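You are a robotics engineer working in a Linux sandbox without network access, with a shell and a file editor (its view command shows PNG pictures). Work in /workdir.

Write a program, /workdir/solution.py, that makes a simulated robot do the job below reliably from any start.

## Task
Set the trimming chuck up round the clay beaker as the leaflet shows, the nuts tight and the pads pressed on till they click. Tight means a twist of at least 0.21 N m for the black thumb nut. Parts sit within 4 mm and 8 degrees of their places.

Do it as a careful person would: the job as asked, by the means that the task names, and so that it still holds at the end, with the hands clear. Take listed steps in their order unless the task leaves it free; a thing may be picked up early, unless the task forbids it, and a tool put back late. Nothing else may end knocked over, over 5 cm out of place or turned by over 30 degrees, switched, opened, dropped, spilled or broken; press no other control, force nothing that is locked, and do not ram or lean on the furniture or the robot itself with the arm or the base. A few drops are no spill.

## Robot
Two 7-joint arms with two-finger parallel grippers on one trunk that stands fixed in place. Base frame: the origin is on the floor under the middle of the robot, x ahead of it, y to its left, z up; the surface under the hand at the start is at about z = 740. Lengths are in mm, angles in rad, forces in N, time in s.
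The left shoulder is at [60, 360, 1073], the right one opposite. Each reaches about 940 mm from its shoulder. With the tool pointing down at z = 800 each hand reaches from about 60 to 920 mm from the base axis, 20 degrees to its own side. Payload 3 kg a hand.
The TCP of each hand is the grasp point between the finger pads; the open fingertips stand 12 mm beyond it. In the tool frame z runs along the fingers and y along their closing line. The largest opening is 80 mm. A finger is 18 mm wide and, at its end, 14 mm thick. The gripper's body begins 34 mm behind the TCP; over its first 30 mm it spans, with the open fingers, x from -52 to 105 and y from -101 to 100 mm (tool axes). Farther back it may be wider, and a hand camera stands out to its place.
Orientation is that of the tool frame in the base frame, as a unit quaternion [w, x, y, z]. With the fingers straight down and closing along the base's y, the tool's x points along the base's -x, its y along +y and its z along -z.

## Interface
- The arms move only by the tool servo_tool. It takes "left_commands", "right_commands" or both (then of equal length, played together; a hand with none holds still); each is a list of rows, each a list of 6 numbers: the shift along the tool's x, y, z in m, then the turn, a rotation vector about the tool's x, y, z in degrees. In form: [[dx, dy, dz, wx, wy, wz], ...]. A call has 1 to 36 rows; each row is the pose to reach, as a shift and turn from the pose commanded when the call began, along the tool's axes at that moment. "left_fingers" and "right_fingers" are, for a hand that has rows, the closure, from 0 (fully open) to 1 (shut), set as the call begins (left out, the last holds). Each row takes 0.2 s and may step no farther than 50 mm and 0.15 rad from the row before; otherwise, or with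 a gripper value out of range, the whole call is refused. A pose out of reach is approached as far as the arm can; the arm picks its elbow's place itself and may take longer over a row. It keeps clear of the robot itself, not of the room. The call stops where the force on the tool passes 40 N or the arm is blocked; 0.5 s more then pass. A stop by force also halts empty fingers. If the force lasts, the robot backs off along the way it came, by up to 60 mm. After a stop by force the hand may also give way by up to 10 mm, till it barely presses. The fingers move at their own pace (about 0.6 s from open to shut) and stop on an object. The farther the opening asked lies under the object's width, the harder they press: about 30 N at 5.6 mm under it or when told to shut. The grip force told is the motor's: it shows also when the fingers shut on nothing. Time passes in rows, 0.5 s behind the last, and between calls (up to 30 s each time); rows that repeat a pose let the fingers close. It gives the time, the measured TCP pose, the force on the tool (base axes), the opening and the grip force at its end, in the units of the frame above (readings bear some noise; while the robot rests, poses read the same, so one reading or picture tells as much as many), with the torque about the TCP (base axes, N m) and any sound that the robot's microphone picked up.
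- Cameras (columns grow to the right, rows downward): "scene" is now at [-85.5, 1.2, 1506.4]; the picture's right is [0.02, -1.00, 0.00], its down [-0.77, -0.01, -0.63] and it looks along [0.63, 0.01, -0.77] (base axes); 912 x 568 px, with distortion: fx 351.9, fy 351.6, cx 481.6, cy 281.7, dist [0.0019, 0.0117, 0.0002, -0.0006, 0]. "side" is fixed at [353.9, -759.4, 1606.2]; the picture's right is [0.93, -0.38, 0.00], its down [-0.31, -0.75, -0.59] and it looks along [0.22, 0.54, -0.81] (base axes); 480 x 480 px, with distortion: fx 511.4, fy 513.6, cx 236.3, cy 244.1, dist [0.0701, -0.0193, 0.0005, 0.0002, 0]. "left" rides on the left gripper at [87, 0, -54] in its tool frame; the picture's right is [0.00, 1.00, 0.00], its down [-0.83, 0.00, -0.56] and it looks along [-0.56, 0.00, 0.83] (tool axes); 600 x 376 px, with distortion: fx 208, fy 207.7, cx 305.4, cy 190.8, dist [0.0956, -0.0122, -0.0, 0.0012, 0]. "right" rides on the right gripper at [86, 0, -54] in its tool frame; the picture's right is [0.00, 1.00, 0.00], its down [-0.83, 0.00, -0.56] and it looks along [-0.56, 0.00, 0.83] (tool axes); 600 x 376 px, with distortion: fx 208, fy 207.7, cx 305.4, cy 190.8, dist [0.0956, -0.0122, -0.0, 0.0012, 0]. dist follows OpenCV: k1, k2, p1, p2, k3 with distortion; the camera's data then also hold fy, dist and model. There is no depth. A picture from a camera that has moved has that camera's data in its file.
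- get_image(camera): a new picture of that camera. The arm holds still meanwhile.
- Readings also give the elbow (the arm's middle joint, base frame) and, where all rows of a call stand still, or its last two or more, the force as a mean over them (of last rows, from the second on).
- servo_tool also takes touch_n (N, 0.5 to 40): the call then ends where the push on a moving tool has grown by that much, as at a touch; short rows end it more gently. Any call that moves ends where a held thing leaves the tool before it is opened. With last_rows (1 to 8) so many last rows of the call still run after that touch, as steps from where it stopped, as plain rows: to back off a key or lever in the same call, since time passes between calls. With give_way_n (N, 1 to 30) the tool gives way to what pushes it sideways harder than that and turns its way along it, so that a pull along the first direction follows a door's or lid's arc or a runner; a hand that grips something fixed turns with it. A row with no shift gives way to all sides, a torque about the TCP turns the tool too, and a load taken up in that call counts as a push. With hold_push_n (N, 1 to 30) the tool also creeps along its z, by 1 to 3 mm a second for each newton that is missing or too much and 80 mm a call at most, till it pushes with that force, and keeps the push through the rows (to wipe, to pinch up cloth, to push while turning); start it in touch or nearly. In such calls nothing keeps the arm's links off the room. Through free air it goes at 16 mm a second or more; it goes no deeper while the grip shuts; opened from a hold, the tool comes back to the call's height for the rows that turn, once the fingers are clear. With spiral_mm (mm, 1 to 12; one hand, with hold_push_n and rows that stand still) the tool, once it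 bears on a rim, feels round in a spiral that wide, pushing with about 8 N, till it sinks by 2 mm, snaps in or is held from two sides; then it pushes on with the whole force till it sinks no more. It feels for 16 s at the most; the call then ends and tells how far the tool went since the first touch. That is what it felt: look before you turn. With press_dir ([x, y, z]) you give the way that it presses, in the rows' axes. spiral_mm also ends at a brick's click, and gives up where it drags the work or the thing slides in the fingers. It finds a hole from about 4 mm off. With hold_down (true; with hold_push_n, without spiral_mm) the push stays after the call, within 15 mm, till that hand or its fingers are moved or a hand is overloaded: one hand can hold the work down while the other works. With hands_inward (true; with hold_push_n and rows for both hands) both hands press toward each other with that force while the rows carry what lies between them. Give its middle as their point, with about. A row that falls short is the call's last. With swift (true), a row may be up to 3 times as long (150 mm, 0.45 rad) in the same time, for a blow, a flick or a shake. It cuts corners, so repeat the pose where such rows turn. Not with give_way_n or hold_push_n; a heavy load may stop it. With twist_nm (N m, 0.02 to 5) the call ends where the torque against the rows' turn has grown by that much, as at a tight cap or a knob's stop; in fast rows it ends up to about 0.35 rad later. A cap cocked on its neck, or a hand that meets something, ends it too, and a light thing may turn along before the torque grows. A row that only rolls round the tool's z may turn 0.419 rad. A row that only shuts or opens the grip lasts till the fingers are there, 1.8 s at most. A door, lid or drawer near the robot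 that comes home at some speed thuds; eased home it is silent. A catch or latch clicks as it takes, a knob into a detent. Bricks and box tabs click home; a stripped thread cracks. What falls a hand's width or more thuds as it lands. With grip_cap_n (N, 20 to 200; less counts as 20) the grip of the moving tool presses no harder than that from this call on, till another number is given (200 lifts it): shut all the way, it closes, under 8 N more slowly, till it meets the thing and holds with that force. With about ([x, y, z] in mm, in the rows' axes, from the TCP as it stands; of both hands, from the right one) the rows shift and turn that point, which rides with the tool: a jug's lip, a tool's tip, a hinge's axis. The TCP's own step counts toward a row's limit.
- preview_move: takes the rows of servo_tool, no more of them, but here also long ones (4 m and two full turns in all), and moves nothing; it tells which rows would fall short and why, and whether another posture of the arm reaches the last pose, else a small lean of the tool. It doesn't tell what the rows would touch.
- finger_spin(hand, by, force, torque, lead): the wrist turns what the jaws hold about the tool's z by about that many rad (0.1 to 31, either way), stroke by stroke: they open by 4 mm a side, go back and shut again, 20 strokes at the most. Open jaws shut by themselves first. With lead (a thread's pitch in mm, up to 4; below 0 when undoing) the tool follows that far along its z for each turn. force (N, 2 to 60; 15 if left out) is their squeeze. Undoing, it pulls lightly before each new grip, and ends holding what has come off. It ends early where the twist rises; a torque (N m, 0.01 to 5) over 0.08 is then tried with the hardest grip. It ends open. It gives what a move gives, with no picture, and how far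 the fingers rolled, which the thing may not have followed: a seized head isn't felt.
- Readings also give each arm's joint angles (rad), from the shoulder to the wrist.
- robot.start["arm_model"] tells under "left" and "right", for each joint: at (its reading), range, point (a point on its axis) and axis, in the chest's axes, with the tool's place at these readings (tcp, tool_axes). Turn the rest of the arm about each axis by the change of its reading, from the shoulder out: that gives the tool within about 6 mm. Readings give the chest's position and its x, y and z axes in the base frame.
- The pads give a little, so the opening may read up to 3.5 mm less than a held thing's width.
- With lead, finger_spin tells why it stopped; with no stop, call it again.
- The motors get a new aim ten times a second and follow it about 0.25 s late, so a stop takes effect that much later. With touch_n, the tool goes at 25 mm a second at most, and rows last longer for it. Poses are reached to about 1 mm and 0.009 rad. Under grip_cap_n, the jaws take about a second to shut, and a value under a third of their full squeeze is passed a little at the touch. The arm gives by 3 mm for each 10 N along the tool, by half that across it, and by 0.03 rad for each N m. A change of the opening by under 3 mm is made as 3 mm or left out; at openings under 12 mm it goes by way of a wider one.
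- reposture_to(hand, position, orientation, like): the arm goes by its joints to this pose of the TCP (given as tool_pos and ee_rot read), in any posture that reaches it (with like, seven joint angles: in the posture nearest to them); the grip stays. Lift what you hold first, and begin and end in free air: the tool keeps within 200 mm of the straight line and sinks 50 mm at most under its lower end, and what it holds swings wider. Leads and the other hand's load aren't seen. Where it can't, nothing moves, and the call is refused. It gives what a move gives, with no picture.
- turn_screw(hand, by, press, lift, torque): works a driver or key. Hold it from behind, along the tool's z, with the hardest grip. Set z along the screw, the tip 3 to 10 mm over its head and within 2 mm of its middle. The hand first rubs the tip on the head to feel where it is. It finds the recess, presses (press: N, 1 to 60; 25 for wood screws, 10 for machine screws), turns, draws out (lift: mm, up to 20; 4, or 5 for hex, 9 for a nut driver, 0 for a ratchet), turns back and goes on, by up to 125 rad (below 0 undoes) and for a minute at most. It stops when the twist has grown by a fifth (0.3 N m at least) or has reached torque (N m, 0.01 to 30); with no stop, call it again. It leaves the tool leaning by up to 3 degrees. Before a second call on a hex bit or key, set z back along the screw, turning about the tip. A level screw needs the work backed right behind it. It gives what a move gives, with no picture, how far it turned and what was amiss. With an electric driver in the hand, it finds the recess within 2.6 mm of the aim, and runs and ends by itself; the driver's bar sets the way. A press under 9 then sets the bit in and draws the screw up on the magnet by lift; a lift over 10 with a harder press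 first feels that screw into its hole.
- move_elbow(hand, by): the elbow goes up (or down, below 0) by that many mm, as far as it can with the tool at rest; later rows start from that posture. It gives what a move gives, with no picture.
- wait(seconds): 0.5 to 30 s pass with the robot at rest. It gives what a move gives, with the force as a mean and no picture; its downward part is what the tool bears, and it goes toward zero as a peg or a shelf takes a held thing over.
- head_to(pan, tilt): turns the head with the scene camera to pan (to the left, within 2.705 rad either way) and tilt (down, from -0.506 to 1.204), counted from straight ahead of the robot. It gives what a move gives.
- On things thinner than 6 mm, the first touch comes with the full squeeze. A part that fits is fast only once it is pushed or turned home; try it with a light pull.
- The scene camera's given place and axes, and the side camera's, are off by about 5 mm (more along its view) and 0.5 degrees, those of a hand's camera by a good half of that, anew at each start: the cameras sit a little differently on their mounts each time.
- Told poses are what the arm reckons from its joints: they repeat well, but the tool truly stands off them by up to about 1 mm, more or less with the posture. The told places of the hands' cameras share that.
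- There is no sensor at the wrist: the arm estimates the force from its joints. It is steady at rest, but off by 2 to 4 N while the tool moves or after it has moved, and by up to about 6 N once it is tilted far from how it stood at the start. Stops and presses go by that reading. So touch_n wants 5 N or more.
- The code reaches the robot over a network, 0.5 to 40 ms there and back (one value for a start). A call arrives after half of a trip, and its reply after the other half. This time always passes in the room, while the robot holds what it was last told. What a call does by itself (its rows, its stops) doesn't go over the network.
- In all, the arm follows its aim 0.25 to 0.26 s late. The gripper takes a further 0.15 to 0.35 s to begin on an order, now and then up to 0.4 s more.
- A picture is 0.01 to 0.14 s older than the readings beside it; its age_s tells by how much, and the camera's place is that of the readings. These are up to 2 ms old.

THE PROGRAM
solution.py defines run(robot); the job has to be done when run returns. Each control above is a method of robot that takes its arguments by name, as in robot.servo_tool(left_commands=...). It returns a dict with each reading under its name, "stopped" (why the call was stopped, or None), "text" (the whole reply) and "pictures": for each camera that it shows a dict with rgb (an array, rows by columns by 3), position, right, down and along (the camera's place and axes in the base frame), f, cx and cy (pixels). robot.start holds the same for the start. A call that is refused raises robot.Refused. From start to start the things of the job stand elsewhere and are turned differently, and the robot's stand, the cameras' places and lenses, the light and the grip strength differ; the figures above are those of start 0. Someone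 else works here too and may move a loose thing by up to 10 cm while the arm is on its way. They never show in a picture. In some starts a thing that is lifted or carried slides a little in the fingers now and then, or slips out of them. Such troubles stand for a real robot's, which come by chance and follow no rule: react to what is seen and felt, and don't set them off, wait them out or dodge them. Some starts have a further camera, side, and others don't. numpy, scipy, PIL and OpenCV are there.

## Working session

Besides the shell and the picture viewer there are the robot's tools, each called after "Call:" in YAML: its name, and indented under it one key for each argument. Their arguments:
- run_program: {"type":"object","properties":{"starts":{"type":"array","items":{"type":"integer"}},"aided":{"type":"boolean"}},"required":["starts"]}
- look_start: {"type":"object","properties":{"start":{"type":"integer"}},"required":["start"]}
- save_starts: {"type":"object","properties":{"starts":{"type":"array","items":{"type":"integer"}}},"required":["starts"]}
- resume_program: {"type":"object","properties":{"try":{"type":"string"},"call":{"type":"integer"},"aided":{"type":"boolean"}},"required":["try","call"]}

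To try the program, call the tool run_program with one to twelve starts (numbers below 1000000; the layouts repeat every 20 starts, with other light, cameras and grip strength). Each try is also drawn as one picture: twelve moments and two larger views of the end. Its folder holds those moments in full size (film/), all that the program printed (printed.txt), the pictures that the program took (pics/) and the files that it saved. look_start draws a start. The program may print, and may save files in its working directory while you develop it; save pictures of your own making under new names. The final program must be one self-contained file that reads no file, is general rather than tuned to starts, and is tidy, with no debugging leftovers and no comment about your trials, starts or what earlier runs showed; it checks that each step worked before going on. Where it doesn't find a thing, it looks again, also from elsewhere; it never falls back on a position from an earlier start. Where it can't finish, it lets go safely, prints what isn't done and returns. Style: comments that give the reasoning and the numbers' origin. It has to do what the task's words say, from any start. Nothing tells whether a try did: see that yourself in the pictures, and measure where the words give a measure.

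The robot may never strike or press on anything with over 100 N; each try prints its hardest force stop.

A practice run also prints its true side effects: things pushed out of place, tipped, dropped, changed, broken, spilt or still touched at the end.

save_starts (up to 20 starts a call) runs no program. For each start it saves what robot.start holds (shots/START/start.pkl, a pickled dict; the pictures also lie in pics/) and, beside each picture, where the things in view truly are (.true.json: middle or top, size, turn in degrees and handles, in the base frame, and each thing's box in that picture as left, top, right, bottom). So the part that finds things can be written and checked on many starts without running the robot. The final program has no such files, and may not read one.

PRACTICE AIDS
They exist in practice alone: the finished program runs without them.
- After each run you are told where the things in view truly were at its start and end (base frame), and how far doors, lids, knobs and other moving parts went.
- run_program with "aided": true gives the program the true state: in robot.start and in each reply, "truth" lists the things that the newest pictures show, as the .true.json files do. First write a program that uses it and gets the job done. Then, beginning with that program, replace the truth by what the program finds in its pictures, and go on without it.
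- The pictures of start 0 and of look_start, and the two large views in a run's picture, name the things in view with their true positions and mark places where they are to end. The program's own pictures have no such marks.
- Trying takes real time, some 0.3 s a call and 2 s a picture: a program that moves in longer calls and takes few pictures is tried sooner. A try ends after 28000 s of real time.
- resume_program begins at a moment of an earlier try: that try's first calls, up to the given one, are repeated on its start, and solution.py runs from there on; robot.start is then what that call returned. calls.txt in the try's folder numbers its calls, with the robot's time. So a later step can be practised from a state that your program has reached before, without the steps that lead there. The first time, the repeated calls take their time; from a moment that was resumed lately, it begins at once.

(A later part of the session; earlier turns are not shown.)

```bash
cd /workdir; cat src/70_looking.py; cat src/60_planning.py
```

```text
# ----------------------------------------------------------------------------
# Getting about and keeping track of things
# ----------------------------------------------------------------------------

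class Unfinished(Exception):
    """The job can't be carried on."""


class Lookout:
    SEARCH_ORDER = JAW, PAD, SPINNER, MAT, CONE, BEAKER, NUT, POST, WASHER  # the plainest colours first
    OVER_ALL = PLATE_TOP + POST.shape.high[2] + 8  # above whatever may stand on the bench unseen

    def __init__(self, robot):
        self.robot, self.arms, self.bench = robot, [Arm(robot, side) for side in ('left', 'right')], None

    def park(self, arm):
        """Beside the work and over the leaflet's height, out of the way of the other arm and the head's camera."""
        place = np.array([380, 580 * arm.sign, HIGH])
        if np.linalg.norm(arm.tool[:3, 3] - place) > 20:
            self.fly(arm, pose(place, DOWN))

    def travel(self, arm, goal, opening=None):
        for other in self.arms:
            if other is not arm:
                self.park(other)
        self.fly(arm, goal, opening)

    def fly(self, arm, goal, opening=None):
        """Straight up, across and straight down; across as low as leaves 18 mm of room and an easy posture all the way."""
        skin, obstacles = arm.skin(max(arm.opening, opening or 0)), self.bench.obstacles() if self.bench else []
        floor, row_shift = (self.OVER_ALL, arm.ROW_SHIFT) if np.linalg.norm((goal - arm.tool)[:2, 3]) > 70 else (0, GENTLE)

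        def clear(tool):
            points = to_world(tool, skin)
            return points[:, 2].min() > floor and clearance(points, obstacles, 19) > 18

        for height in np.arange(min(arm.tool[2, 3], goal[2, 3], 1000), HIGH, 10):
            start, end = (shifted(tool, max(height - tool[2, 3], 0) * Z) for tool in (arm.tool, goal))
            way = [start, *arm.path(start, end, 20)]
            if clear(end) and all(map(clear, way)) and all(arm.posture(tool) is not None for tool in way[::3]):
                break
        try:
            if start[2, 3] > arm.tool[2, 3] + 1:
                arm.move(start, row_shift=25)
            arm.move(end, opening, row_shift)
            arm.raise_elbow()
            flipped = arm.joints[5] < 0
        except Stuck:
            flipped = True
        if flipped:
            arm.unwind(end)
            arm.move(end, opening, GENTLE)
        if end[2, 3] > goal[2, 3] + 1:
            arm.move(goal, row_shift=GENTLE)

    def look_from(self, arm, tool, opening=FULL_OPENING):
        self.travel(arm, tool, opening)
        arm.play([arm.tool] * 2)  # a picture is a little older than its pose, so the arm comes to rest first
        return arm.look()

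    def look_at_chuck(self, arm, *more):
        """A picture in which the plate, and the fitted parts named, are measured anew."""
        bench, view = self.bench, arm.look()
        screens = bench.things(bench.plate) + ([arm.held()] if arm.load else [])
        stiffness = springs((2, 2, 0.5), (0.1, 0.1, 1))
        plate = fit(bench.plate, [view], stiffness, screens)
        if agreement(plate, [view], screens) < 0.3:
            far = fit(bench.plate, [view], springs((10, 10, 0.5), (0.1, 0.1, 5)), screens, reaches=(14, 9, 6, 4, 3, 2, 1.3, 1))
            plate = max(plate, far, key=lambda body: agreement(body, [view], screens))
        bench.move_plate(plate.frame)
        for body in more:
            if body in bench.fitted:
                others = [other for other in screens + [bench.plate] if other is not body]
                body.frame = fit(body, [view], springs(*PLAY.get(body.kind, SNUG)), others).frame
        return view

    def get_bearings(self):
        """Finds the plate and what stands round the board, and learns how each hand's camera sits."""
        for arm in self.arms:
            self.park(arm)
        for pan, tilt in ((0, 0.885), (0.25, 0.8), (-0.25, 0.97)):
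            self.robot.head_to(pan=pan, tilt=tilt)
            scene = View(self.robot.get_image(camera='scene')['pictures']['scene'])
            score, rough = find_plate([scene], (400, -250), (850, 250))
            if score > 0.5:
                break
        else:
            raise Unfinished('the chuck plate is not to be seen')
        scene.white, self.bench = white_of(scene, rough), Bench(rough)
        self.bench.note_bystanders(scene)
        for arm in self.arms:
            plate = self.calibrate(arm)
        scene.frame, self.bench = shifted(scene.frame, plate.middle - rough.middle), Bench(plate)
        self.bench.note_bystanders(scene)
        self.bench.loose += self.bench.stowed(POST) + self.bench.stowed(WASHER)
        self.take_stock(unchecked=list(self.bench.loose))

    def calibrate(self, arm):
        middle = self.bench.plate.frame[:2, 3]
        for height, more in ((890, 0), (910, 25), (890, -25)):
            views = [self.look_from(arm, pose((*middle + (x, y * arm.sign), height), attitude(yaw * arm.sign + more)), opening)
                     for x, y, yaw, opening in ((0, 20, 0, 80), (-10, -10, -70, 40), (-10, 0, 40, 8))]
            _, plate = find_plate(views, middle - 40, middle + 40)
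            if plate:
                mount, plate = calibrate(views, arm.told_mount, plate)
                if agreement(plate, views) > 0.35:
                    arm.mount, arm.white = mount, white_of(views[0], plate)
                    return plate
        raise Unfinished(f'the {arm.side} camera does not show the chuck plate clearly')

    def survey(self, shift):
        """Views of the whole bench, nearly straight down from 290 mm, and closer ones of the chuck once work has begun."""
        views, board = [], self.bench.board
        for arm in sorted(self.arms, key=lambda arm: arm.tool[2, 3]):
            tool = pose(to_world(board, (10, 0, 175)) + shift / 3, attitude(-90 * arm.sign))
            if self.bench.fitted and arm.posture(tool) is not None:
                self.travel(arm, tool, FULL_OPENING)
                arm.play([arm.tool] * 2)
                views.append(self.look_at_chuck(arm))
            for x, y in ((-140, 120), (-10, 300), (-140, 380)):
                tool = pose(to_world(board, (x, y * arm.sign, 278)) + shift, attitude(0, 20)) @ pose(-arm.mount[:3, 3])
                if arm.posture(tool) is not None:
                    views.append(self.look_from(arm, tool))
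        return views

    def take_stock(self, unchecked=()):
        """Searches for the parts whose places aren't known, from other viewpoints each time, and looks at each closely."""
        bench, unchecked, ruled_out = self.bench, list(unchecked), collections.defaultdict(list)
        rounds = ((0, 0, 0), 0, 0.43), ((70, -70, 0), 0, 0.43), ((30, 80, 20), 110, 0.36), ((110, -30, 0), 140, 0.3)
        for shift, wider, enough in rounds:
            low, high = bench.board[:2, 3] + (-225, -520 - wider), bench.board[:2, 3] + (200 + wider, 560 + wider)
            wanted = [kind for kind in self.SEARCH_ORDER for _ in range(bench.missing(kind))]
            if not wanted:
                return
            views = self.survey(np.array(shift))
            for kind in wanted:
                score, part = likeliest_part(bench, kind, views, low, high, ruled_out[kind])
                if score > 0.25:
                    bench.loose.append(part)
                    unchecked.append(part)
            while unchecked:
                busy = min(self.arms, key=lambda arm: arm.tool[2, 3])
                part = min(unchecked, key=lambda body: np.linalg.norm(body.middle - busy.tool[:3, 3]))
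                unchecked.remove(part)
                part.least_score = enough
                if self.inspect(part) < 0.28:
                    ruled_out[part.kind].append(part.middle)

    def inspect(self, part, *other_guesses):
        """Measures a loose part in two close views, and forgets it if they don't bear it out. Gives its score."""
        views = [self.look_from(arm, tool) for arm, tool in plan_looks(self.bench, self.arms, part)]
        search = Search(self.bench, part.kind, views, self.bench.things(part), part.middle[2])
        score, seen = search.part_at(part.middle, also=[part, *other_guesses])
        if part.kind.reversible and seen.axis @ (Z if part.either_way else part.axis) < 0:
            seen = reversed_pose(seen, X)
        if score > part.least_score:
            part.frame, part.least_score = search.measured(seen).frame, np.clip(0.75 * score, JUST_LEFT, part.least_score)
        else:
            self.bench.loose.remove(part)
        return score


# ----------------------------------------------------------------------------
# Choosing grips. Everything on the bench stands on it, so a hand that is clear in some pose
# can also come straight down to that pose: only the end poses need checking.
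# ----------------------------------------------------------------------------

# The arm takes the part with the tool at `pick` and the fingers opened so wide, and brings it to `frame`.
Plan = collections.namedtuple('Plan', 'cost arm part pick opening frame')
RELEASE = 8  # the fingers open this much wider than a part to let it go
UPRIGHT = np.eye(3)


def on_side(part):
    """The rotation of a round part that lies, or of a jaw that stands on end."""
    return turn(Y, 105 if part.kind is CONE else 90)


def finger_tip_depth(pitch):
    """How far the pads' lowest corner (12 mm ahead of the TCP, 9 mm aside) lies under the TCP."""
    return 12 * np.cos(np.radians(pitch)) + 9 * abs(np.sin(np.radians(pitch)))


def reach_cost(arm, tool, obstacles):
    """What speaks against this tool pose for the arm and the hand's body; infinite if it can't be."""
    joints = arm.posture(tool)
    # A hand that leans far may reach a pose, and yet not the one over it from which it has to come.
    if joints is None or angle(tool[:3, 2], -Z) > 35 and arm.posture(shifted(tool, 90 * Z)) is None:
        return np.inf
    _, points, axes = arm.chain(joints)
    # The wrist and the forearm lie within 60 mm of these points.
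    wrist = np.vstack([points[4] + np.outer((-50, 0, 50), axes[5]), steps(points[4], points[3], 80)])
    room = min(clearance(wrist, obstacles, 75) - 60, clearance(to_world(tool, HAND_SKIN), obstacles))
    slack = np.minimum(joints - arm.model['range'][:, 0], arm.model['range'][:, 1] - joints).min()
    straight = ramp(-joints[3], -1.2, -0.85) + ramp(-joints[5], -0.4, -0.18)
    cost = 2 * straight + abs(joints[2]) + abs(joints[4]) / 3 + 2 * ramp(-slack, -0.5, -0.15)
    across = ramp(-arm.sign * tool[1, 3], 0, 400)  # toward the other arm, which waits on its own side
    return np.inf if room < 4 else cost + 2 * across + 2 * ramp(-room, -12, -4)


def finger_room(tool, opening, obstacles):
    return clearance(to_world(tool, finger_skin(round(opening))), obstacles)


def width_of(part, tool):
    """Its length if the fingers close along its axis, else its width."""
    return part.shape.high[2] if abs(part.axis @ tool[:3, 1]) > 0.7 else part.kind.width


def grips(bench, part, pitches, skews=(np.eye(4),), by_faces=False):
    """Ways to hold the part, in groups that differ only in the side from which the hand comes."""
    kind, frame, tilt = part.kind, part.frame, angle(part.axis, Z)
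    if kind is JAW:
        centres, sides = [(x, 0, kind.grips[0]) for x in (0, 15, -15, 28, -28)], (0, 180)
        by_faces = abs(frame[2, 1]) > 0.7  # from its narrow side it is stood on end, and can then be laid flat
    else:
        # The sides include those from which a lying part can be held, or one that stands close by the rack.
        frame = pose(frame[:3, 3], swing(Z, part.axis) @ turn(Z, 90 + heading(part.axis if tilt > 5 else bench.board[:3, 0])))
        centres, sides = [(0, 0, height) for height in kind.grips], (0, 180) if by_faces else range(0, 360, 15)
    if by_faces:
        frame = frame @ pose(kind.shape.middle, turn(X, -90 * np.sign(frame[2, 1]))) @ pose((kind.width / 2 - kind.band[1]) * Z)
    choices = [((pitch / 17) ** 2 + 0.6 * rank, centre, pitch) for rank, centre in enumerate(centres) for pitch in pitches]
    for cost, centre, pitch in sorted(choices):
        group = []
        for side, skew in itertools.product(sides, skews):
            tool = frame @ pose(centre + (finger_tip_depth(pitch) - 12) * Z, attitude(side, pitch)) @ skew
            lean = angle(tool[:3, 2], -Z)
            if lean > 62 or abs(tool[2, 1]) > 0.45:
                continue
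            tips = to_world(tool, finger_skin(round(width_of(part, tool) + 10)))
            tool[2, 3] += max(0, 1.2 - np.min(tips[:, 2] - np.minimum(bench.ground(tips), part.middle[2] + 6)))
            line = to_local(tool, to_world(frame, np.linspace(*[(*centre[:2], end) for end in kind.band], 50)))
            held = np.mean((np.abs(line[:, 0]) < 9) & (line[:, 2] > -7) & (line[:, 2] < 12)) * np.ptp(kind.band)
            if held > min(4.5, 0.55 * np.ptp(kind.band)):
                group.append((lean / 40 + 2 * (1 - min(held / min(10, np.ptp(kind.band)), 1)), tool))
        yield cost, group


def best_picks(bench, arm, part, group, least_room=1.0):
    """The two cheapest tool poses of the group that the arm can take, as (cost, tool, opening)."""
    obstacles, near = bench.obstacles(), bench.things(part) + bench.bystanders + bench.floors[1:]
    if part.kind is WASHER:
        near = [body for body in near if body.shape is not PEG or np.linalg.norm(body.middle - part.middle) > 20]
    picks = []
    for cost, tool in group:
        rooms = [(finger_room(tool, width_of(part, tool) + spare, near), spare) for spare in (12, 6)]
        # The pads may land up to a millimetre off, on a neighbour as on the part itself.
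        room, spare = max(rooms, key=lambda pair: min(pair[0], pair[1] / 2))
        if room > least_room:
            cost += 2 * ramp(-min(room, spare / 2), -5, -1) + reach_cost(arm, tool, obstacles)
            cost += 2 * sum(np.linalg.norm(strain_of(tool, failed, np.zeros(3))) < 25 for failed in bench.failed_picks)
            picks.append((cost, tool, width_of(part, tool) + spare))
    return sorted([pick for pick in picks if pick[0] < np.inf], key=lambda pick: pick[0])[:2]


def placing_cost(bench, arm, part, pick, frame, fall):
    """What speaks against bringing the part to this pose. It may be let go up to `fall` above it."""
    tool, obstacles = frame @ inverse(part.frame) @ pick, bench.obstacles(part)
    for height in np.arange(1, fall + 1.1, 2):
        room = finger_room(shifted(tool, height * Z), part.kind.width + RELEASE, obstacles)
        if room > 1:
            twist = abs(arm.bearing(tool)[0] - arm.bearing(pick)[0])
            return height / 3 + ramp(-room, -4, -1) + twist / 200 + reach_cost(arm, tool, obstacles)
    return np.inf


def turned_frames(frame, step):
    return [frame @ pose(rotation=turn(Z, yaw)) for yaw in range(0, 360, step)]


def plan_fitting(bench, arms, part, frame):
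    """The best plan that takes the part straight to its place, or None."""
    kind, best = part.kind, None
    steepest, fall = {POST: 50, PAD: 45, NUT: 40}.get(kind, 30), 0 if kind in (PAD, NUT) else 6
    frames = [frame] if kind is JAW else turned_frames(frame, 15)
    for base, group in grips(bench, part, range(-steepest, steepest + 1, 5)):
        if best and base + 1.5 > best.cost:
            break
        for arm in arms:
            for cost, pick, opening in best_picks(bench, arm, part, group):
                for end in frames if not best or base + cost < best.cost else ():
                    total = base + cost + placing_cost(bench, arm, part, pick, end, fall)
                    if total < (best.cost if best else np.inf):
                        best = Plan(total, arm, part, pick, opening, end)
    return best


def plan_either_way(bench, arms, part, frame):
    """The same, where either end of a lying part may become its top."""
    plan = plan_fitting(bench, arms, part, frame)
    if plan is None and part.either_way and angle(part.axis, Z) > 55:
        part.frame = reversed_pose(part, X).frame
        plan = plan_fitting(bench, arms, part, frame)
    return plan


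def free_spots(bench, part, shunned):
    """Level places with room round them, away from the shunned things; roomy ones in easy reach first."""
    spots = [to_world(bench.board, (x, y, 0)) for x in range(-145, 110, 40) for y in range(-320, 321, 40)]
    if part.kind in (CONE, WASHER, NUT, PAD, SPINNER):  # at the plate's rim the hand can lean far
        spots += [to_world(bench.plate.frame @ station, (-95, 0, SEAT)) for station in STATIONS]
    others, ranked = [body for body in bench.things(part) if body is not bench.plate], []
    for spot in spots:
        room = clearance(spot[None] + 8 * Z, others, 90)
        if spot[2] < PLATE_TOP:
            room = min(room, np.linalg.norm((spot - bench.plate.middle)[:2]) - 120)
        if room > max(part.shape.radius + 14, 32) and clearance(spot[None], shunned, 130) >= 130:
            ranked.append((np.hypot(spot[0] - 520, spot[1] / 2) + np.linalg.norm(spot - part.middle) / 4 - 2 * room, spot))
    return [spot for _, spot in sorted(ranked, key=lambda pair: pair[0])]


def hand_up(part, pick, rotation):
    """The part's rotation, with a round part spun about its axis till the hand that holds it so is uppermost."""
    reach = (pick[:3, 2] - pick[:3, 0] / 100) @ part.frame[:3, :3]  # along the axis, the camera's side decides
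    return rotation if part.kind is JAW else rotation @ turn(Z, heading(-rotation[2]) - heading(reach))


def plans_to_lay_down(bench, arm, part, pick, opening, rotation, spots):
    """Plans that put the part, held so, on one of the spots with this rotation, and turned as suits the arm."""
    rotation = hand_up(part, pick, rotation)
    # The fingertips may reach under a part on its side. It then drops the last bit, and can't roll off between them.
    tips, skin = (to_local(part.frame, points) @ rotation[2] for points in (to_world(pick, finger_skin(30)), part.skin))
    fall = np.clip(skin.min() - tips.min() + 0.5, 0, 12 if abs(rotation[2, 2]) < 0.5 else 0)
    for spot in spots[:6] + [spot for spot in spots[6:] if spot[2] > PLATE_TOP]:
        frames = [shifted(bench.rested(part.kind, spot, turn(Z, yaw) @ rotation).frame, fall * Z) for yaw in range(0, 360, 30)]
        costs = [placing_cost(bench, arm, part, pick, frame, 0) for frame in frames]
        yield from (Plan(costs[i], arm, part, pick, opening, frames[i]) for i in np.argsort(costs)[:4] if costs[i] < 5)


def plans_to_shift(bench, arms, part, rotation, shunned=(), least_room=1.0, **manner):
    """Plans that take the part up and put it on a free spot with this rotation."""
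    spots = free_spots(bench, part, shunned)
    picks = [(base + cost, arm, pick, opening) for base, group in grips(bench, part, range(-140, 141, 10), **manner)
             for arm in arms for cost, pick, opening in best_picks(bench, arm, part, group, least_room)]

    def ease(pick):
        """The turn of the part is best shared evenly between the leans at both ends."""
        cost, _, tool, _ = pick
        reaches = tool[:3, 2], hand_up(part, tool, rotation) @ part.frame[:3, :3].T @ tool[:3, 2]
        return sum(angle(reach, -Z) ** 2 for reach in reaches) / 17 ** 2 + cost / 2

    for _, arm, pick, opening in sorted(picks, key=ease)[:8]:
        yield from plans_to_lay_down(bench, arm, part, pick, opening, rotation, spots)


def plans_to_prepare(bench, arms, parts, frame):
    """Plans for parts that can't go straight to their place: they get a better pose, or more room."""
    def leads_on(plan, onward):
        before, plan.part.frame = plan.part.frame, plan.frame
        found = onward(plan.part)
        plan.part.frame = before
        return found

    def fits(part):
        return plan_either_way(bench, arms, part, frame) is not None

    def fits_or_stands(part):
        return fits(part) or any(plans_to_shift(bench, arms, part, UPRIGHT))

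    for part in parts:
        plans = itertools.islice(plans_to_shift(bench, arms, part, on_side(part) if part.kind is POST else UPRIGHT), 8)
        yield from (plan for plan in plans if leads_on(plan, fits))
    for part in parts:
        neighbours = sorted((body for body in bench.loose if body is not part and body.kind not in (POST, WASHER)),
                            key=lambda body: np.linalg.norm(body.middle - part.middle) - body.shape.radius)
        for other in neighbours:
            if np.linalg.norm(other.middle - part.middle) < 70 + 1.5 * other.shape.radius:
                yield from plans_to_shift(bench, arms, other, UPRIGHT, shunned=[part])
    for part in parts:
        if angle(part.axis, Z) > 50:
            plans = itertools.islice(plans_to_shift(bench, arms, part, on_side(part)), 12)
            yield from (plan for plan in plans if leads_on(plan, fits_or_stands))
    # Last, to bring a part into the open as it is, the fingers may take it by its ends, sit askew or brush a neighbour.
    skews = [pose(rotation=turn(X, roll)) for roll in (15, -15)] + [pose(aside * X) for aside in (7, -7)]
    for manner, part in itertools.product(({'by_faces': True}, {'skews': skews}, {'least_room': -1.5}), parts):
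        if part.kind in (PAD, SPINNER) or 'by_faces' not in manner:
            yield from plans_to_shift(bench, arms, part, part.frame[:3, :3], **manner)


def nut_grip(foot, yaw, pitch):
    """The pads, 19 mm long, cover the nut's rim both where its thread begins and where it ends."""
    return pose(foot + (NUT.grips[0] + 3 + finger_tip_depth(pitch) - 12) * Z, attitude(yaw, pitch))


def plan_strokes(bench, arms, nut, foot):
    """An arm, a pitch, and the yaws from and to which it can turn the nut about its stud; or None."""
    obstacles, best = bench.obstacles(nut), (-np.inf, None)
    for pitch, arm in itertools.product(sorted(range(-30, 31, 5), key=abs), arms):
        if best[0] > 140 - 2 * abs(pitch) and pitch:
            break
        yaws = arm.easy_yaw(foot) + np.arange(160, -161, -10)  # clockwise is toward lower yaws
        costs = np.array([reach_cost(arm, nut_grip(foot, yaw, pitch), obstacles) for yaw in yaws])
        for first, last in itertools.combinations(range(len(yaws)), 2):
            worth = 10 * (last - first) - 2 * abs(pitch) - 15 * costs[first:last + 1].max() - abs(first + last - 32) / 9
            if 4 <= last - first <= 16 and worth > best[0]:
                best = worth, (arm, pitch, yaws[first], yaws[last])
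    return best[1]


def plan_push(bench, arms, point):
    """An arm, and the tool pose in which its shut fingertips stand on the point."""
    choices = []
    for arm, yaw, pitch in itertools.product(arms, range(0, 360, 30), (0, 10, -10)):
        tool = pose(point, attitude(yaw, pitch)) @ pose(-12 * Z)
        way = np.linalg.norm(arm.tool[:3, 3] - point) / 200 + abs(arm.bearing(tool)[0] - arm.bearing(arm.tool)[0]) / 200
        choices.append((reach_cost(arm, tool, bench.obstacles()) + abs(pitch) / 3 + way, arm, tool))
    return min(choices, key=lambda choice: choice[0])[1:]


def plan_looks(bench, arms, part):
    """Two arms and tool poses from which the part is seen closely, plainly and from different sides, if in reach."""
    others, obstacles = bench.things(part), bench.obstacles()
    points = part.skin[::7]
    choices = []
    for arm, yaw, ahead in itertools.product(arms, range(0, 360, 30), (0, 50, 100, -40)):
        for height in (40, 65, 90, 120):
            tool = pose(part.middle + (height + part.shape.radius) * Z, attitude(yaw)) @ pose(ahead * X)
            eye = to_world(tool, arm.mount[:3, 3])
            cost = np.linalg.norm(eye - part.middle) / 40 + angle(part.middle - eye, tool[:3, :3] @ arm.mount[:3, 2]) / 15
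            choices.append((cost + abs(arm.bearing(tool)[0] - arm.easy_yaw(tool[:3, 3])) / 100, arm, tool, eye))

    @functools.cache
    def hindrance(index):
        _, arm, tool, eye = choices[index]
        if clearance(to_world(tool, arm.skin(FULL_OPENING)), obstacles) < 15:
            return np.inf
        return reach_cost(arm, tool, obstacles) + 8 * hidden(eye, points, others).mean()

    def cheapest(extra):
        best = np.inf, None
        for cost, index in sorted((choice[0] + extra(choice), index) for index, choice in enumerate(choices)):
            if cost < best[0]:
                best = min(best, (cost + hindrance(index), index), key=lambda pair: pair[0])
        return None if best[1] is None else choices[best[1]]

    if not (first := cheapest(lambda choice: 0)):
        return ()
    side = (first[3] - part.middle) * (1, 1, 0)
    second = cheapest(lambda choice: abs(angle((choice[3] - part.middle) * (1, 1, 0), side) - 90) / 12
                      + 3 * (choice[1] is not first[1]))
    return first[1:3], second[1:3]
```

```bash
cd /workdir; cat src/50_finding.py
```

```text
# ----------------------------------------------------------------------------
# Finding things
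# ----------------------------------------------------------------------------

CELL = 3.0
SURE = 0.62  # a part in plain view scores 0.6 to 0.9; wood grain, shadows and wrong poses stay under 0.5
JUST_LEFT = 0.28  # this is enough for a part that the hand itself has left there


def level_grid(low, high, height):
    x, y = np.meshgrid(np.arange(low[0], high[0], CELL), np.arange(low[1], high[1], CELL), indexing='ij')
    return np.stack([x, y, np.full_like(x, height)], -1)


def tile(place):
    return place + level_grid((-30, -30), (30, 30), 0).reshape(-1, 3)


def level_map(grid, views, images, masks):
    """The mean over the views of what their images show at a level grid, and how many views see each cell."""
    total = weight = 0
    for view, image, mask in zip(views, images, masks):
        uv = view.project(grid)
        seen = view.contains(uv) & (sample(mask, uv) == 0)
        total, weight = total + seen * sample(image, uv), weight + seen
    return total / np.maximum(weight, 1), weight


def spots(values, seen, inner, outer, strictness=1.0):
    """How far the values in an inner ring round each cell exceed those in an outer one (pairs of radii)."""
    size = int(outer[1] / CELL)
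    radii = CELL * np.hypot(*np.mgrid[-size:size + 1, -size:size + 1])
    means = []
    for start, end in (inner, outer):
        kernel = (radii >= start) & (radii <= end)
        kernel, weight = (kernel / kernel.sum()).astype(np.float32), (seen > 0).astype(np.float32)
        means.append(cv2.filter2D(weight * values.astype(np.float32), -1, kernel)
                     / np.maximum(cv2.filter2D(weight, -1, kernel), 0.5))
    return means[0] - strictness * means[1]


def peaks(grid, values, apart, least):
    """The grid's places with the highest values, highest first."""
    values = values.copy()
    while values.max() > least:
        place = grid[np.unravel_index(values.argmax(), values.shape)]
        yield place
        values[np.linalg.norm(grid - place, axis=-1) < apart] = least


def find_plate(views, low, high):
    """The plate is a disc that gives more blue light than the wood round it. Gives how well it fits, and it."""
    grid = level_grid(np.subtract(low, 160), np.add(high, 160), PLATE_TOP)
    blues = [np.log(view.rgb[..., 2] + np.float32(6)) for view in views]
    values, seen = level_map(grid, views, [blue - np.median(blue) for blue in blues],
                             [view.cover(view.screens, 3) for view in views])
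    inside = ((grid[..., :2] >= low) & (grid[..., :2] <= high)).all(-1)
    found = []
    for place in itertools.islice(peaks(grid, inside * spots(values, seen, (100, 119), (121, 140)), 40, 0.02), 3):
        plate = fit(Body(PLATE, pose(place)), views, springs((9, 9, 0.01), 0.01), reaches=(7, 5, 3), coarse=True)
        turns = [Body(PLATE, plate.frame @ pose(rotation=turn(Z, yaw))) for yaw in range(-60, 60, 3)]
        plate = max(turns, key=lambda body: agreement(body, views, coarse=True, slack=2))
        plate = fit(plate, views, springs((5, 5, 0.01), (0.01, 0.01, 3)), reaches=(3, 2), coarse=True)
        found.append((agreement(plate, views, coarse=True, slack=2), plate))
    return max(found, key=lambda pair: pair[0], default=(0, None))


def white_of(view, plate):
    """The colour of the bare plate in this camera, as gains of red, green and blue."""
    points = to_world(plate.frame, level_grid((-70, -70), (70, 70), 0))
    colour = np.median(sample(view.rgb, view.project(points)).reshape(-1, 3), 0)
    return colour / colour[1]


def largest_patch(mask):
    labels, count = ndimage.label(ndimage.binary_opening(mask, iterations=3))
    return labels == 1 + np.bincount(labels.ravel(), minlength=2)[1:].argmax()


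class Bench:
    """What is known of the things on the bench."""

    def __init__(self, plate):
        self.plate, self.loose, self.fitted = plate, [], []
        self.board = pose((*plate.frame[:2, 3], BOARD_TOP), turn(Z, heading(plate.frame[:3, 0])))
        self.floors = [Body(Shape(Block((-2000, -2000, 0), (2000, 2000, TABLE_TOP))), np.eye(4)),
                       Body(Shape(Block((*BOARD_LOW, -12), (*BOARD_HIGH, 0))), self.board)]
        self.holders = [Body(RACK, self.board)] + [Body(PEG, self.board @ pose(at)) for at in PEGS]
        self.bystanders, self.failed_picks = [], []

    def things(self, *without):
        """All that can hide a part."""
        return [body for body in [self.plate, *self.holders, *self.loose, *self.fitted] if body not in without]

    def obstacles(self, *without):
        return self.floors + self.bystanders + self.things(*without)

    def missing(self, kind):
        return kind.count - sum(body.kind is kind for body in self.loose + self.fitted)

    def stowed(self, kind):
        """The parts of this kind as they would sit in those of their holders that are vacant."""
        seats = [self.board @ pose(seat) for seat in {POST: RACK_HOLES, WASHER: PEGS + 12 * Z}[kind]]
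        seats += [jaw.frame @ pose(JAW_POST_HOLE * X) for jaw in self.fitted if jaw.kind is JAW and kind is POST]
        return [part for part in (Body(kind.shape, seat, kind) for seat in seats)
                if all(np.linalg.norm(part.middle - body.middle) > 8 for body in self.loose + self.fitted)]

    def loosen(self, part):
        self.fitted.remove(part)
        self.loose.append(part)
        part.least_score = JUST_LEFT

    def move_plate(self, frame):
        """The plate lies loose, and what is fitted goes with it."""
        for body in self.fitted:
            body.frame = frame @ inverse(self.plate.frame) @ body.frame
        self.plate.frame = frame

    def note_bystanders(self, scene):
        """Finds the cloth and the leaflet in the scene camera's view."""
        middle = self.board[:2, 3]
        grid = level_grid(middle + (-200, -600), middle + (350, 750), TABLE_TOP + 2)
        uv = scene.project(grid)
        cloth = largest_patch(sample(scene.likeness('orange'), uv) > 0.5)
        if cloth.sum() * CELL ** 2 > 100 ** 2:
            self.bystanders.append(Body(Shape(Heap(grid, cloth, slope=0.7)), np.eye(4)))
        # The leaflet's foot is the near border of the large white or grey patch behind the board.
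        paper = np.maximum(sample(scene.likeness('grey'), uv), sample(scene.likeness('white'), uv)) > 0.5
        paper = largest_patch(paper & (grid[..., 0] > middle[0] + BOARD_HIGH[0]) & (np.abs(grid[..., 1] - middle[1]) < 550))
        columns = np.flatnonzero(paper.any(0))
        foot = pose(to_world(self.board, (BOARD_HIGH[0] + 10, -240, TABLE_TOP - BOARD_TOP)))
        if len(columns) * CELL > 300:
            x, y, _ = grid[paper.argmax(0)[columns], columns].T
            slope, intercept = stats.siegelslopes(x, y)
            along = y[np.abs(slope * y + intercept - x) < 8]
            centre = (along.min() + along.max()) / 2
            foot = pose((slope * centre + intercept, centre, TABLE_TOP), turn(Z, -np.degrees(np.arctan(slope))))
        self.bystanders.append(Body(LEAFLET, foot))

    def is_open(self, points):
        """Whether the points lie over the table, but not by or under the leaflet."""
        xy = to_local(self.board, points)[..., :2]
        behind, aside, _ = np.moveaxis(to_local(self.bystanders[-1].frame, points), -1, 0)
        return ((xy > TABLE_LOW + 6) & (xy < TABLE_HIGH - 6)).all(-1) & ((behind < -10) | (np.abs(aside) > 240))

    def ground(self, points):
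        """The height of a fitted part, the plate, a peg's shoulder, the rack, the board or the table under the points."""
        xy = to_local(self.board, points)[..., :2]
        on_plate = np.linalg.norm((points - self.plate.middle)[..., :2], axis=-1) < 120
        on_peg, in_hole = (np.any([np.linalg.norm(xy - at[:2], axis=-1) < radius for at in centres], 0)
                           for centres, radius in ((PEGS, 7), (RACK_HOLES, 6)))
        on_rack = ((xy > RACK.low[:2]) & (xy < RACK.high[:2])).all(-1) & ~in_hole
        on_board = ((xy > BOARD_LOW) & (xy < BOARD_HIGH)).all(-1)
        heights = np.select([on_plate, on_peg, on_rack, on_board],
                            [PLATE_TOP + SEAT, BOARD_TOP + 12, BOARD_TOP + RACK.high[2], BOARD_TOP], TABLE_TOP)
        for body in self.fitted if on_plate.any() else ():
            across = (points - body.top)[..., :2] @ body.frame[:2, :2] / body.shape.high[:2]
            under = np.linalg.norm(across, np.inf if body.kind is JAW else 2, axis=-1) < 1
            heights = np.maximum(heights, under * body.top[2])
        return heights

    def rested(self, kind, place, rotation):
        """A part turned so, with its middle over the place, on the ground. What isn't under its middle can't bear it."""
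        body = Body(kind.shape, pose(place - rotation @ kind.shape.middle, rotation), kind)
        body.frame[2, 3] += np.max(np.minimum(self.ground(body.skin), max(self.ground(place), BOARD_TOP)) - body.skin[:, 2])
        return body

    def lying_posts(self, place):
        """The middles and axes of posts in a tile round the place, turned every way. Each leans so that it lies lowest."""
        ways = np.tile([turn(Z, yaw) @ X for yaw in range(0, 180, 9)], (len(tile(place)), 1))
        middles, along, slopes = np.repeat(tile(place), 20, 0), np.linspace(-32, 32, 14), np.radians(range(-55, 56, 5))
        cells = (middles + along[:, None, None] * ways - place + 66)[..., 1::-1] / CELL
        ground = sample(np.float32(self.ground(place + level_grid((-66, -66), (67, 67), 0))), cells.round())
        heights = np.array([(ground - np.float32(along[:, None] * np.tan(slope)))[np.abs(along) < 35 * np.cos(slope)].max(0)
                            + POST.width / 2 / np.cos(slope) for slope in slopes])
        middles[:, 2], slope = heights.min(0), slopes[heights.argmin(0)]
        steady = np.abs(slope) < slopes[-1]
        return middles[steady], unit(ways + np.outer(np.tan(slope), Z))[steady]

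    def guesses(self, kind, place):
        """The ways in which a part may rest here: upright, tilted over the board's edge, leaning, lying or upside down."""
        around = place + 0.8 * kind.shape.radius * np.array([X, Y, -X, -Y])
        drop = (self.ground(around).max() - self.ground(around)) @ unit(around - place)
        tilts = [turn(unit(np.cross(Z, drop)), tilt) for tilt in (0, 12, 24)] if np.linalg.norm(drop) > 1 else [np.eye(3)]
        if kind is JAW:
            rotations = [tilt @ turn(Z, yaw) for tilt in tilts + [turn(X, 0)] for yaw in range(0, 180, 10)]
            rotations += [turn(Z, yaw) @ turn(lean) for lean in (90 * X, 25 * Y, -25 * Y) for yaw in range(0, 180, 10)]
        else:
            sideways = {NUT: (65, 90), MAT: (25, 50), WASHER: (20, 60), POST: (), CONE: (105,)}.get(kind, (90,))
            rotations = tilts + [turn(Z, yaw) @ turn(Y, tilt) for tilt in sideways for yaw in range(0, 360, 15)]
            rotations += [] if kind.reversible else [turn(Y, 180)]
        return [self.rested(kind, place, rotation) for rotation in rotations]


def reversed_pose(body, axis):
    """The body turned by half a turn about one of its axes, through its middle."""
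    flip = turn(axis, 180)
    return Body(body.shape, body.frame @ pose(body.shape.middle - flip @ body.shape.middle, flip), body.kind)


def mean_seen(samples):
    """For each candidate, the mean of its samples that the views show; less where they show few."""
    values = np.hstack(samples)
    return np.nansum(values, 1) / (np.isfinite(values).sum(1) + values.shape[1] / len(samples) / 2)


def gleams(body):
    """Whether it is a post that lies or leans far, and so mirrors the lamps in a streak."""
    return body.kind is POST and abs(body.axis[2]) < 0.8


@functools.lru_cache(8)
def background(bench, view):
    """The floor and the leaflet, which are as grey as some of the parts."""
    return ~bench.is_open(view.on_level(TABLE_TOP)) | view.cover(bench.bystanders[-1:])


class Search:
    """The search for one kind of part in some views, among other things that are known.

    Those are blanked out, except the bare plate and the fitted parts under the level, on which the part may lie.
    """

    def __init__(self, bench, kind, views, others, level):
        self.bench, self.kind, self.views, self.others = bench, kind, views, others
        beneath = [body for body in bench.fitted if body.top[2] < level and body.kind.shade != kind.shade]
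        known = [Body(PINS_AND_RAILS, body.frame) if body is bench.plate else body for body in others if body not in beneath]
        alike = [bench.plate] if kind.colour in ('grey', 'white') else []
        self.outline_masks = {view: view.cover(known + view.screens, 1) | background(bench, view) for view in views}
        self.masks = {view: mask | view.cover(alike, 1) for view, mask in self.outline_masks.items()}
        greys = [body for body in known if not body.kind or body.kind.shade == 'grey']
        self.gleam_masks = {view: view.cover(greys + view.screens, 1) | background(bench, view) for view in views}

    def mirrors(self, middle):
        """Whether the part's colour tells nothing here: steel looks like the plate, and a standing post mirrors the wood."""
        return (self.kind in STEEL) & (middle[..., 2] > BOARD_TOP + 18)

    def places(self, low, high):
        """Patches of the kind's colour and about its size."""
        shape, colour = self.kind.shape, self.kind.colour
        grid = level_grid(low, high, 0)
        grid[..., 2] = np.maximum(self.bench.ground(grid), BOARD_TOP - 6) + min(shape.high[2], self.kind.width) / 2
        values, seen = level_map(grid, self.views, [view.likeness(colour) for view in self.views], self.masks.values())
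        scores = spots(values, seen, (0, self.kind.width / 2), (shape.radius, shape.radius + 12), 1.5)
        return (place for place in peaks(grid, scores, shape.radius, 0.08)
                if all(body.distance(place[None])[0] > 0 for body in self.bench.bystanders))

    def gleam(self, middles, axes):
        return mean_seen([view.gleam(middles, axes, mask) for view, mask in self.gleam_masks.items()])

    def standing(self, place):
        """How clear the outline of the upright part is at best in a 60 mm tile round the place, and the part there."""
        feet = tile(place)
        feet[:, 2] = self.bench.ground(feet)
        # Within the tile the part is seen from about one side, so the same edges make its outline.
        body = Body(self.kind.shape, pose(feet.mean(0)))
        merit = mean_seen([view.edge_clarity(body, feet - feet.mean(0), mask) for view, mask in self.outline_masks.items()])
        return merit.max(), Body(self.kind.shape, pose(feet[merit.argmax()]), self.kind)

    def lying(self, place):
        """The same for the gleam of a post that lies or leans."""
        middles, axes = self.bench.lying_posts(place)
        merit = self.gleam(middles, axes)
        frame = pose(middles[merit.argmax()], swing(Z, axes[merit.argmax()])) @ pose(-POST.shape.middle)
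        return merit.max(), Body(POST.shape, frame, POST)

    def outlined(self, places):
        """The parts that are likeliest by their outline alone in tiles round the places; the clearest first."""
        finds = [(self.lying, 8)] * (self.kind is POST) + [(self.standing, 40)]
        return [body for find, count in finds for _, body in sorted(map(find, places), key=lambda pair: -pair[0])[:count]]

    def patches(self, body, view):
        """In a window round the body: the pixels of its outline, and those of its colour in or near that."""
        inside = view.cover([body])
        x, y, width, height = cv2.boundingRect(inside)
        rim = 2 + min(width, height) // 4
        window = np.s_[max(y - rim, 0):y + height + rim, max(x - rim, 0):x + width + rim]
        free, near = 1 - self.masks[view][window], cv2.dilate(inside[window], np.ones((2 * rim + 1,) * 2))
        return np.float32(inside[window] * free), view.likeness(self.kind.colour)[window] * free * near

    def overlap(self, body, views):
        """Intersection over union of the two patches."""
        patches = [self.patches(body, view) for view in views]
        return sum(np.sum(a * b) for a, b in patches) / (sum(np.sum(np.maximum(a, b)) for a, b in patches) + 20)

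    def centred(self, body, views):
        """The body, slid over the ground till the middles of the two patches meet."""
        for _ in range(6):
            rows, offsets = [1e-3 * np.eye(2)], [np.zeros(2)]
            for view in views:
                moments = [cv2.moments(patch) for patch in self.patches(body, view)]
                if min(m['m00'] for m in moments) > 10:
                    outline, colour = (np.array([m['m10'], m['m01']]) / m['m00'] for m in moments)
                    rows.append(np.transpose(view.project(body.middle + [X, Y]) - view.project(body.middle)))
                    offsets.append(colour - outline)
            step = np.linalg.lstsq(np.vstack(rows), np.concatenate(offsets), rcond=None)[0]
            body = self.bench.rested(self.kind, body.middle + (*step, 0), body.frame[:3, :3])
            if np.linalg.norm(step) < 1:
                break
        return body

    def score(self, body, views):
        """Edges and colour count alike.

        A part is unlikely to float, to stand on its head, to sink into things, or to be where the fingers found nothing.
        """
        room = clearance(body.skin, self.bench.floors + self.others, 8)
        doubt = 0.15 * ramp(room, 1.5, 8) + 0.035 * (body.axis[2] < -0.7) + 0.3 * ramp(-room, 2, 7)
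        doubt += 0.04 * sum(np.linalg.norm(pick[:3, 3] - body.middle) < 40 for pick in self.bench.failed_picks)
        doubt += not self.bench.is_open(body.middle)
        edges, colour = agreement(body, views, self.others, coarse=True), self.overlap(body, views)
        if gleams(body):
            colour = max(colour, *self.gleam(body.middle[None], body.axis[None]))
        elif self.mirrors(body.middle):
            colour = max(colour, edges)
        return (edges + colour) / 2 - doubt

    def best_views(self, place, count=3):
        masks = self.outline_masks if self.mirrors(place) else self.masks

        def worth(view):
            uv = view.project(place + self.kind.shape.radius * np.array([X, Y, -X, -Y, 0 * Z]))
            return np.mean(view.contains(uv) & (sample(masks[view], uv) == 0)) / np.linalg.norm(view.eye - place)
        return [view for view in sorted(self.views, key=worth, reverse=True)[:count] if worth(view) > 0]

    def refined(self, body, views, reaches=(4, 3, 2, 1.3)):
        if not gleams(body):
            return fit(body, views, springs((5, 5, 1.5), 8), self.others, reaches, coarse=True)
        # Its long sides fit anywhere along it, and its streaks may pass for them, so it is kept on a short rein.
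        give = 0.1 if abs(body.axis[2]) < 0.03 else 1.5
        for longest in (16, 6):
            slid = [Body(POST.shape, shifted(body.frame, way * body.axis), POST) for way in range(-longest, longest + 1, 2)]
            body = max(slid, key=lambda body: self.score(body, views))
            body = fit(body, views, springs((2, 2, give), (2 * give, 2 * give, 4)), self.others, (2.5, 1.8, 1.3), coarse=True)
        return body

    def part_at(self, place, also=()):
        """How well the likeliest of the usual poses near the place and of some more fits, and the part in that pose."""
        views, also = self.best_views(place), [*also, *self.outlined([place])]  # a neighbour may have the same colour
        for _ in range(2):
            guesses = sorted(self.bench.guesses(self.kind, place), key=lambda body: -self.overlap(body, views))
            standing = {body.axis[2] > 0: body for body in guesses[::-1] if abs(body.axis[2]) > 0.99}
            guesses = [self.centred(body, views) for body in dict.fromkeys([*standing.values(), *guesses[:5]])]
            place = max(guesses, key=lambda body: self.overlap(body, views)).middle
        best = max([self.refined(body, views) for body in [*also, *guesses]], key=lambda body: self.score(body, views))
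        if self.kind is JAW or not self.kind.reversible:
            bodies = [best, self.refined(reversed_pose(best, Z if self.kind is JAW else X), views, (2, 1.3))]
            best = max(bodies, key=lambda body: self.score(body, views))
        return self.score(best, views), best

    def trials(self, low, high, ruled_out):
        """The same for each likely place in a stretch of the bench."""
        def untried(place):
            return all(np.linalg.norm(place - at) > 20 for at in ruled_out)

        # Steel parts are first sought by their outline, on and near the plate, the rack and the pegs.
        tiles = to_world(self.bench.board, list(itertools.product(range(-150, 151, 60), range(-390, 151, 60), [0])))
        for body in self.bench.stowed(self.kind) + self.outlined(tiles) if self.kind in STEEL else ():
            if untried(body.middle):
                views = self.best_views(body.middle)
                yield self.score(body := self.refined(body, views), views), body
        for place in itertools.islice(filter(untried, self.places(low, high)), 5):
            yield self.part_at(place)

    def measured(self, body):
        """The part, fitted finely. If it about stands upright, or as a post about lies flat, it does so exactly."""
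        views, ground = self.best_views(body.middle), self.bench.ground(body.middle + 3 * np.array([X, Y, -X, -Y]))
        free = fit(body, views, springs((2, 2, 1), 4), self.others, reaches=(1.5, 1))
        if angle(free.axis, Z) < 10 and np.ptp(ground) == 0 and abs(free.frame[2, 3] - ground[0]) < 4:
            level = Body(body.shape, pose((*free.frame[:2, 3], ground[0]), swing(free.axis, Z) @ free.frame[:3, :3]), self.kind)
        elif self.kind is POST and abs(free.axis[2]) < 0.07 and abs(free.middle[2] - ground[0] - 4) < 2.5:
            level = self.bench.rested(POST, free.middle, swing(free.axis, free.axis * (1, 1, 0)) @ free.frame[:3, :3])
        else:
            return free
        return fit(level, views, springs((2, 2, 0.1), (0.05, 0.05, 3)), self.others, reaches=(1.5, 1, 1))


def likeliest_part(bench, kind, views, low, high, ruled_out=()):
    """How well the likeliest part of this kind fits that isn't known yet, and that part. It may lie on the chuck."""
    best = 0, None
    for level in (0, np.inf) if bench.fitted else (0,):
        for trial in Search(bench, kind, views, bench.things(), level).trials(low, high, ruled_out):
            best = max(best, trial, key=lambda pair: pair[0])
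            if best[0] > SURE:
                return best
    return best
```

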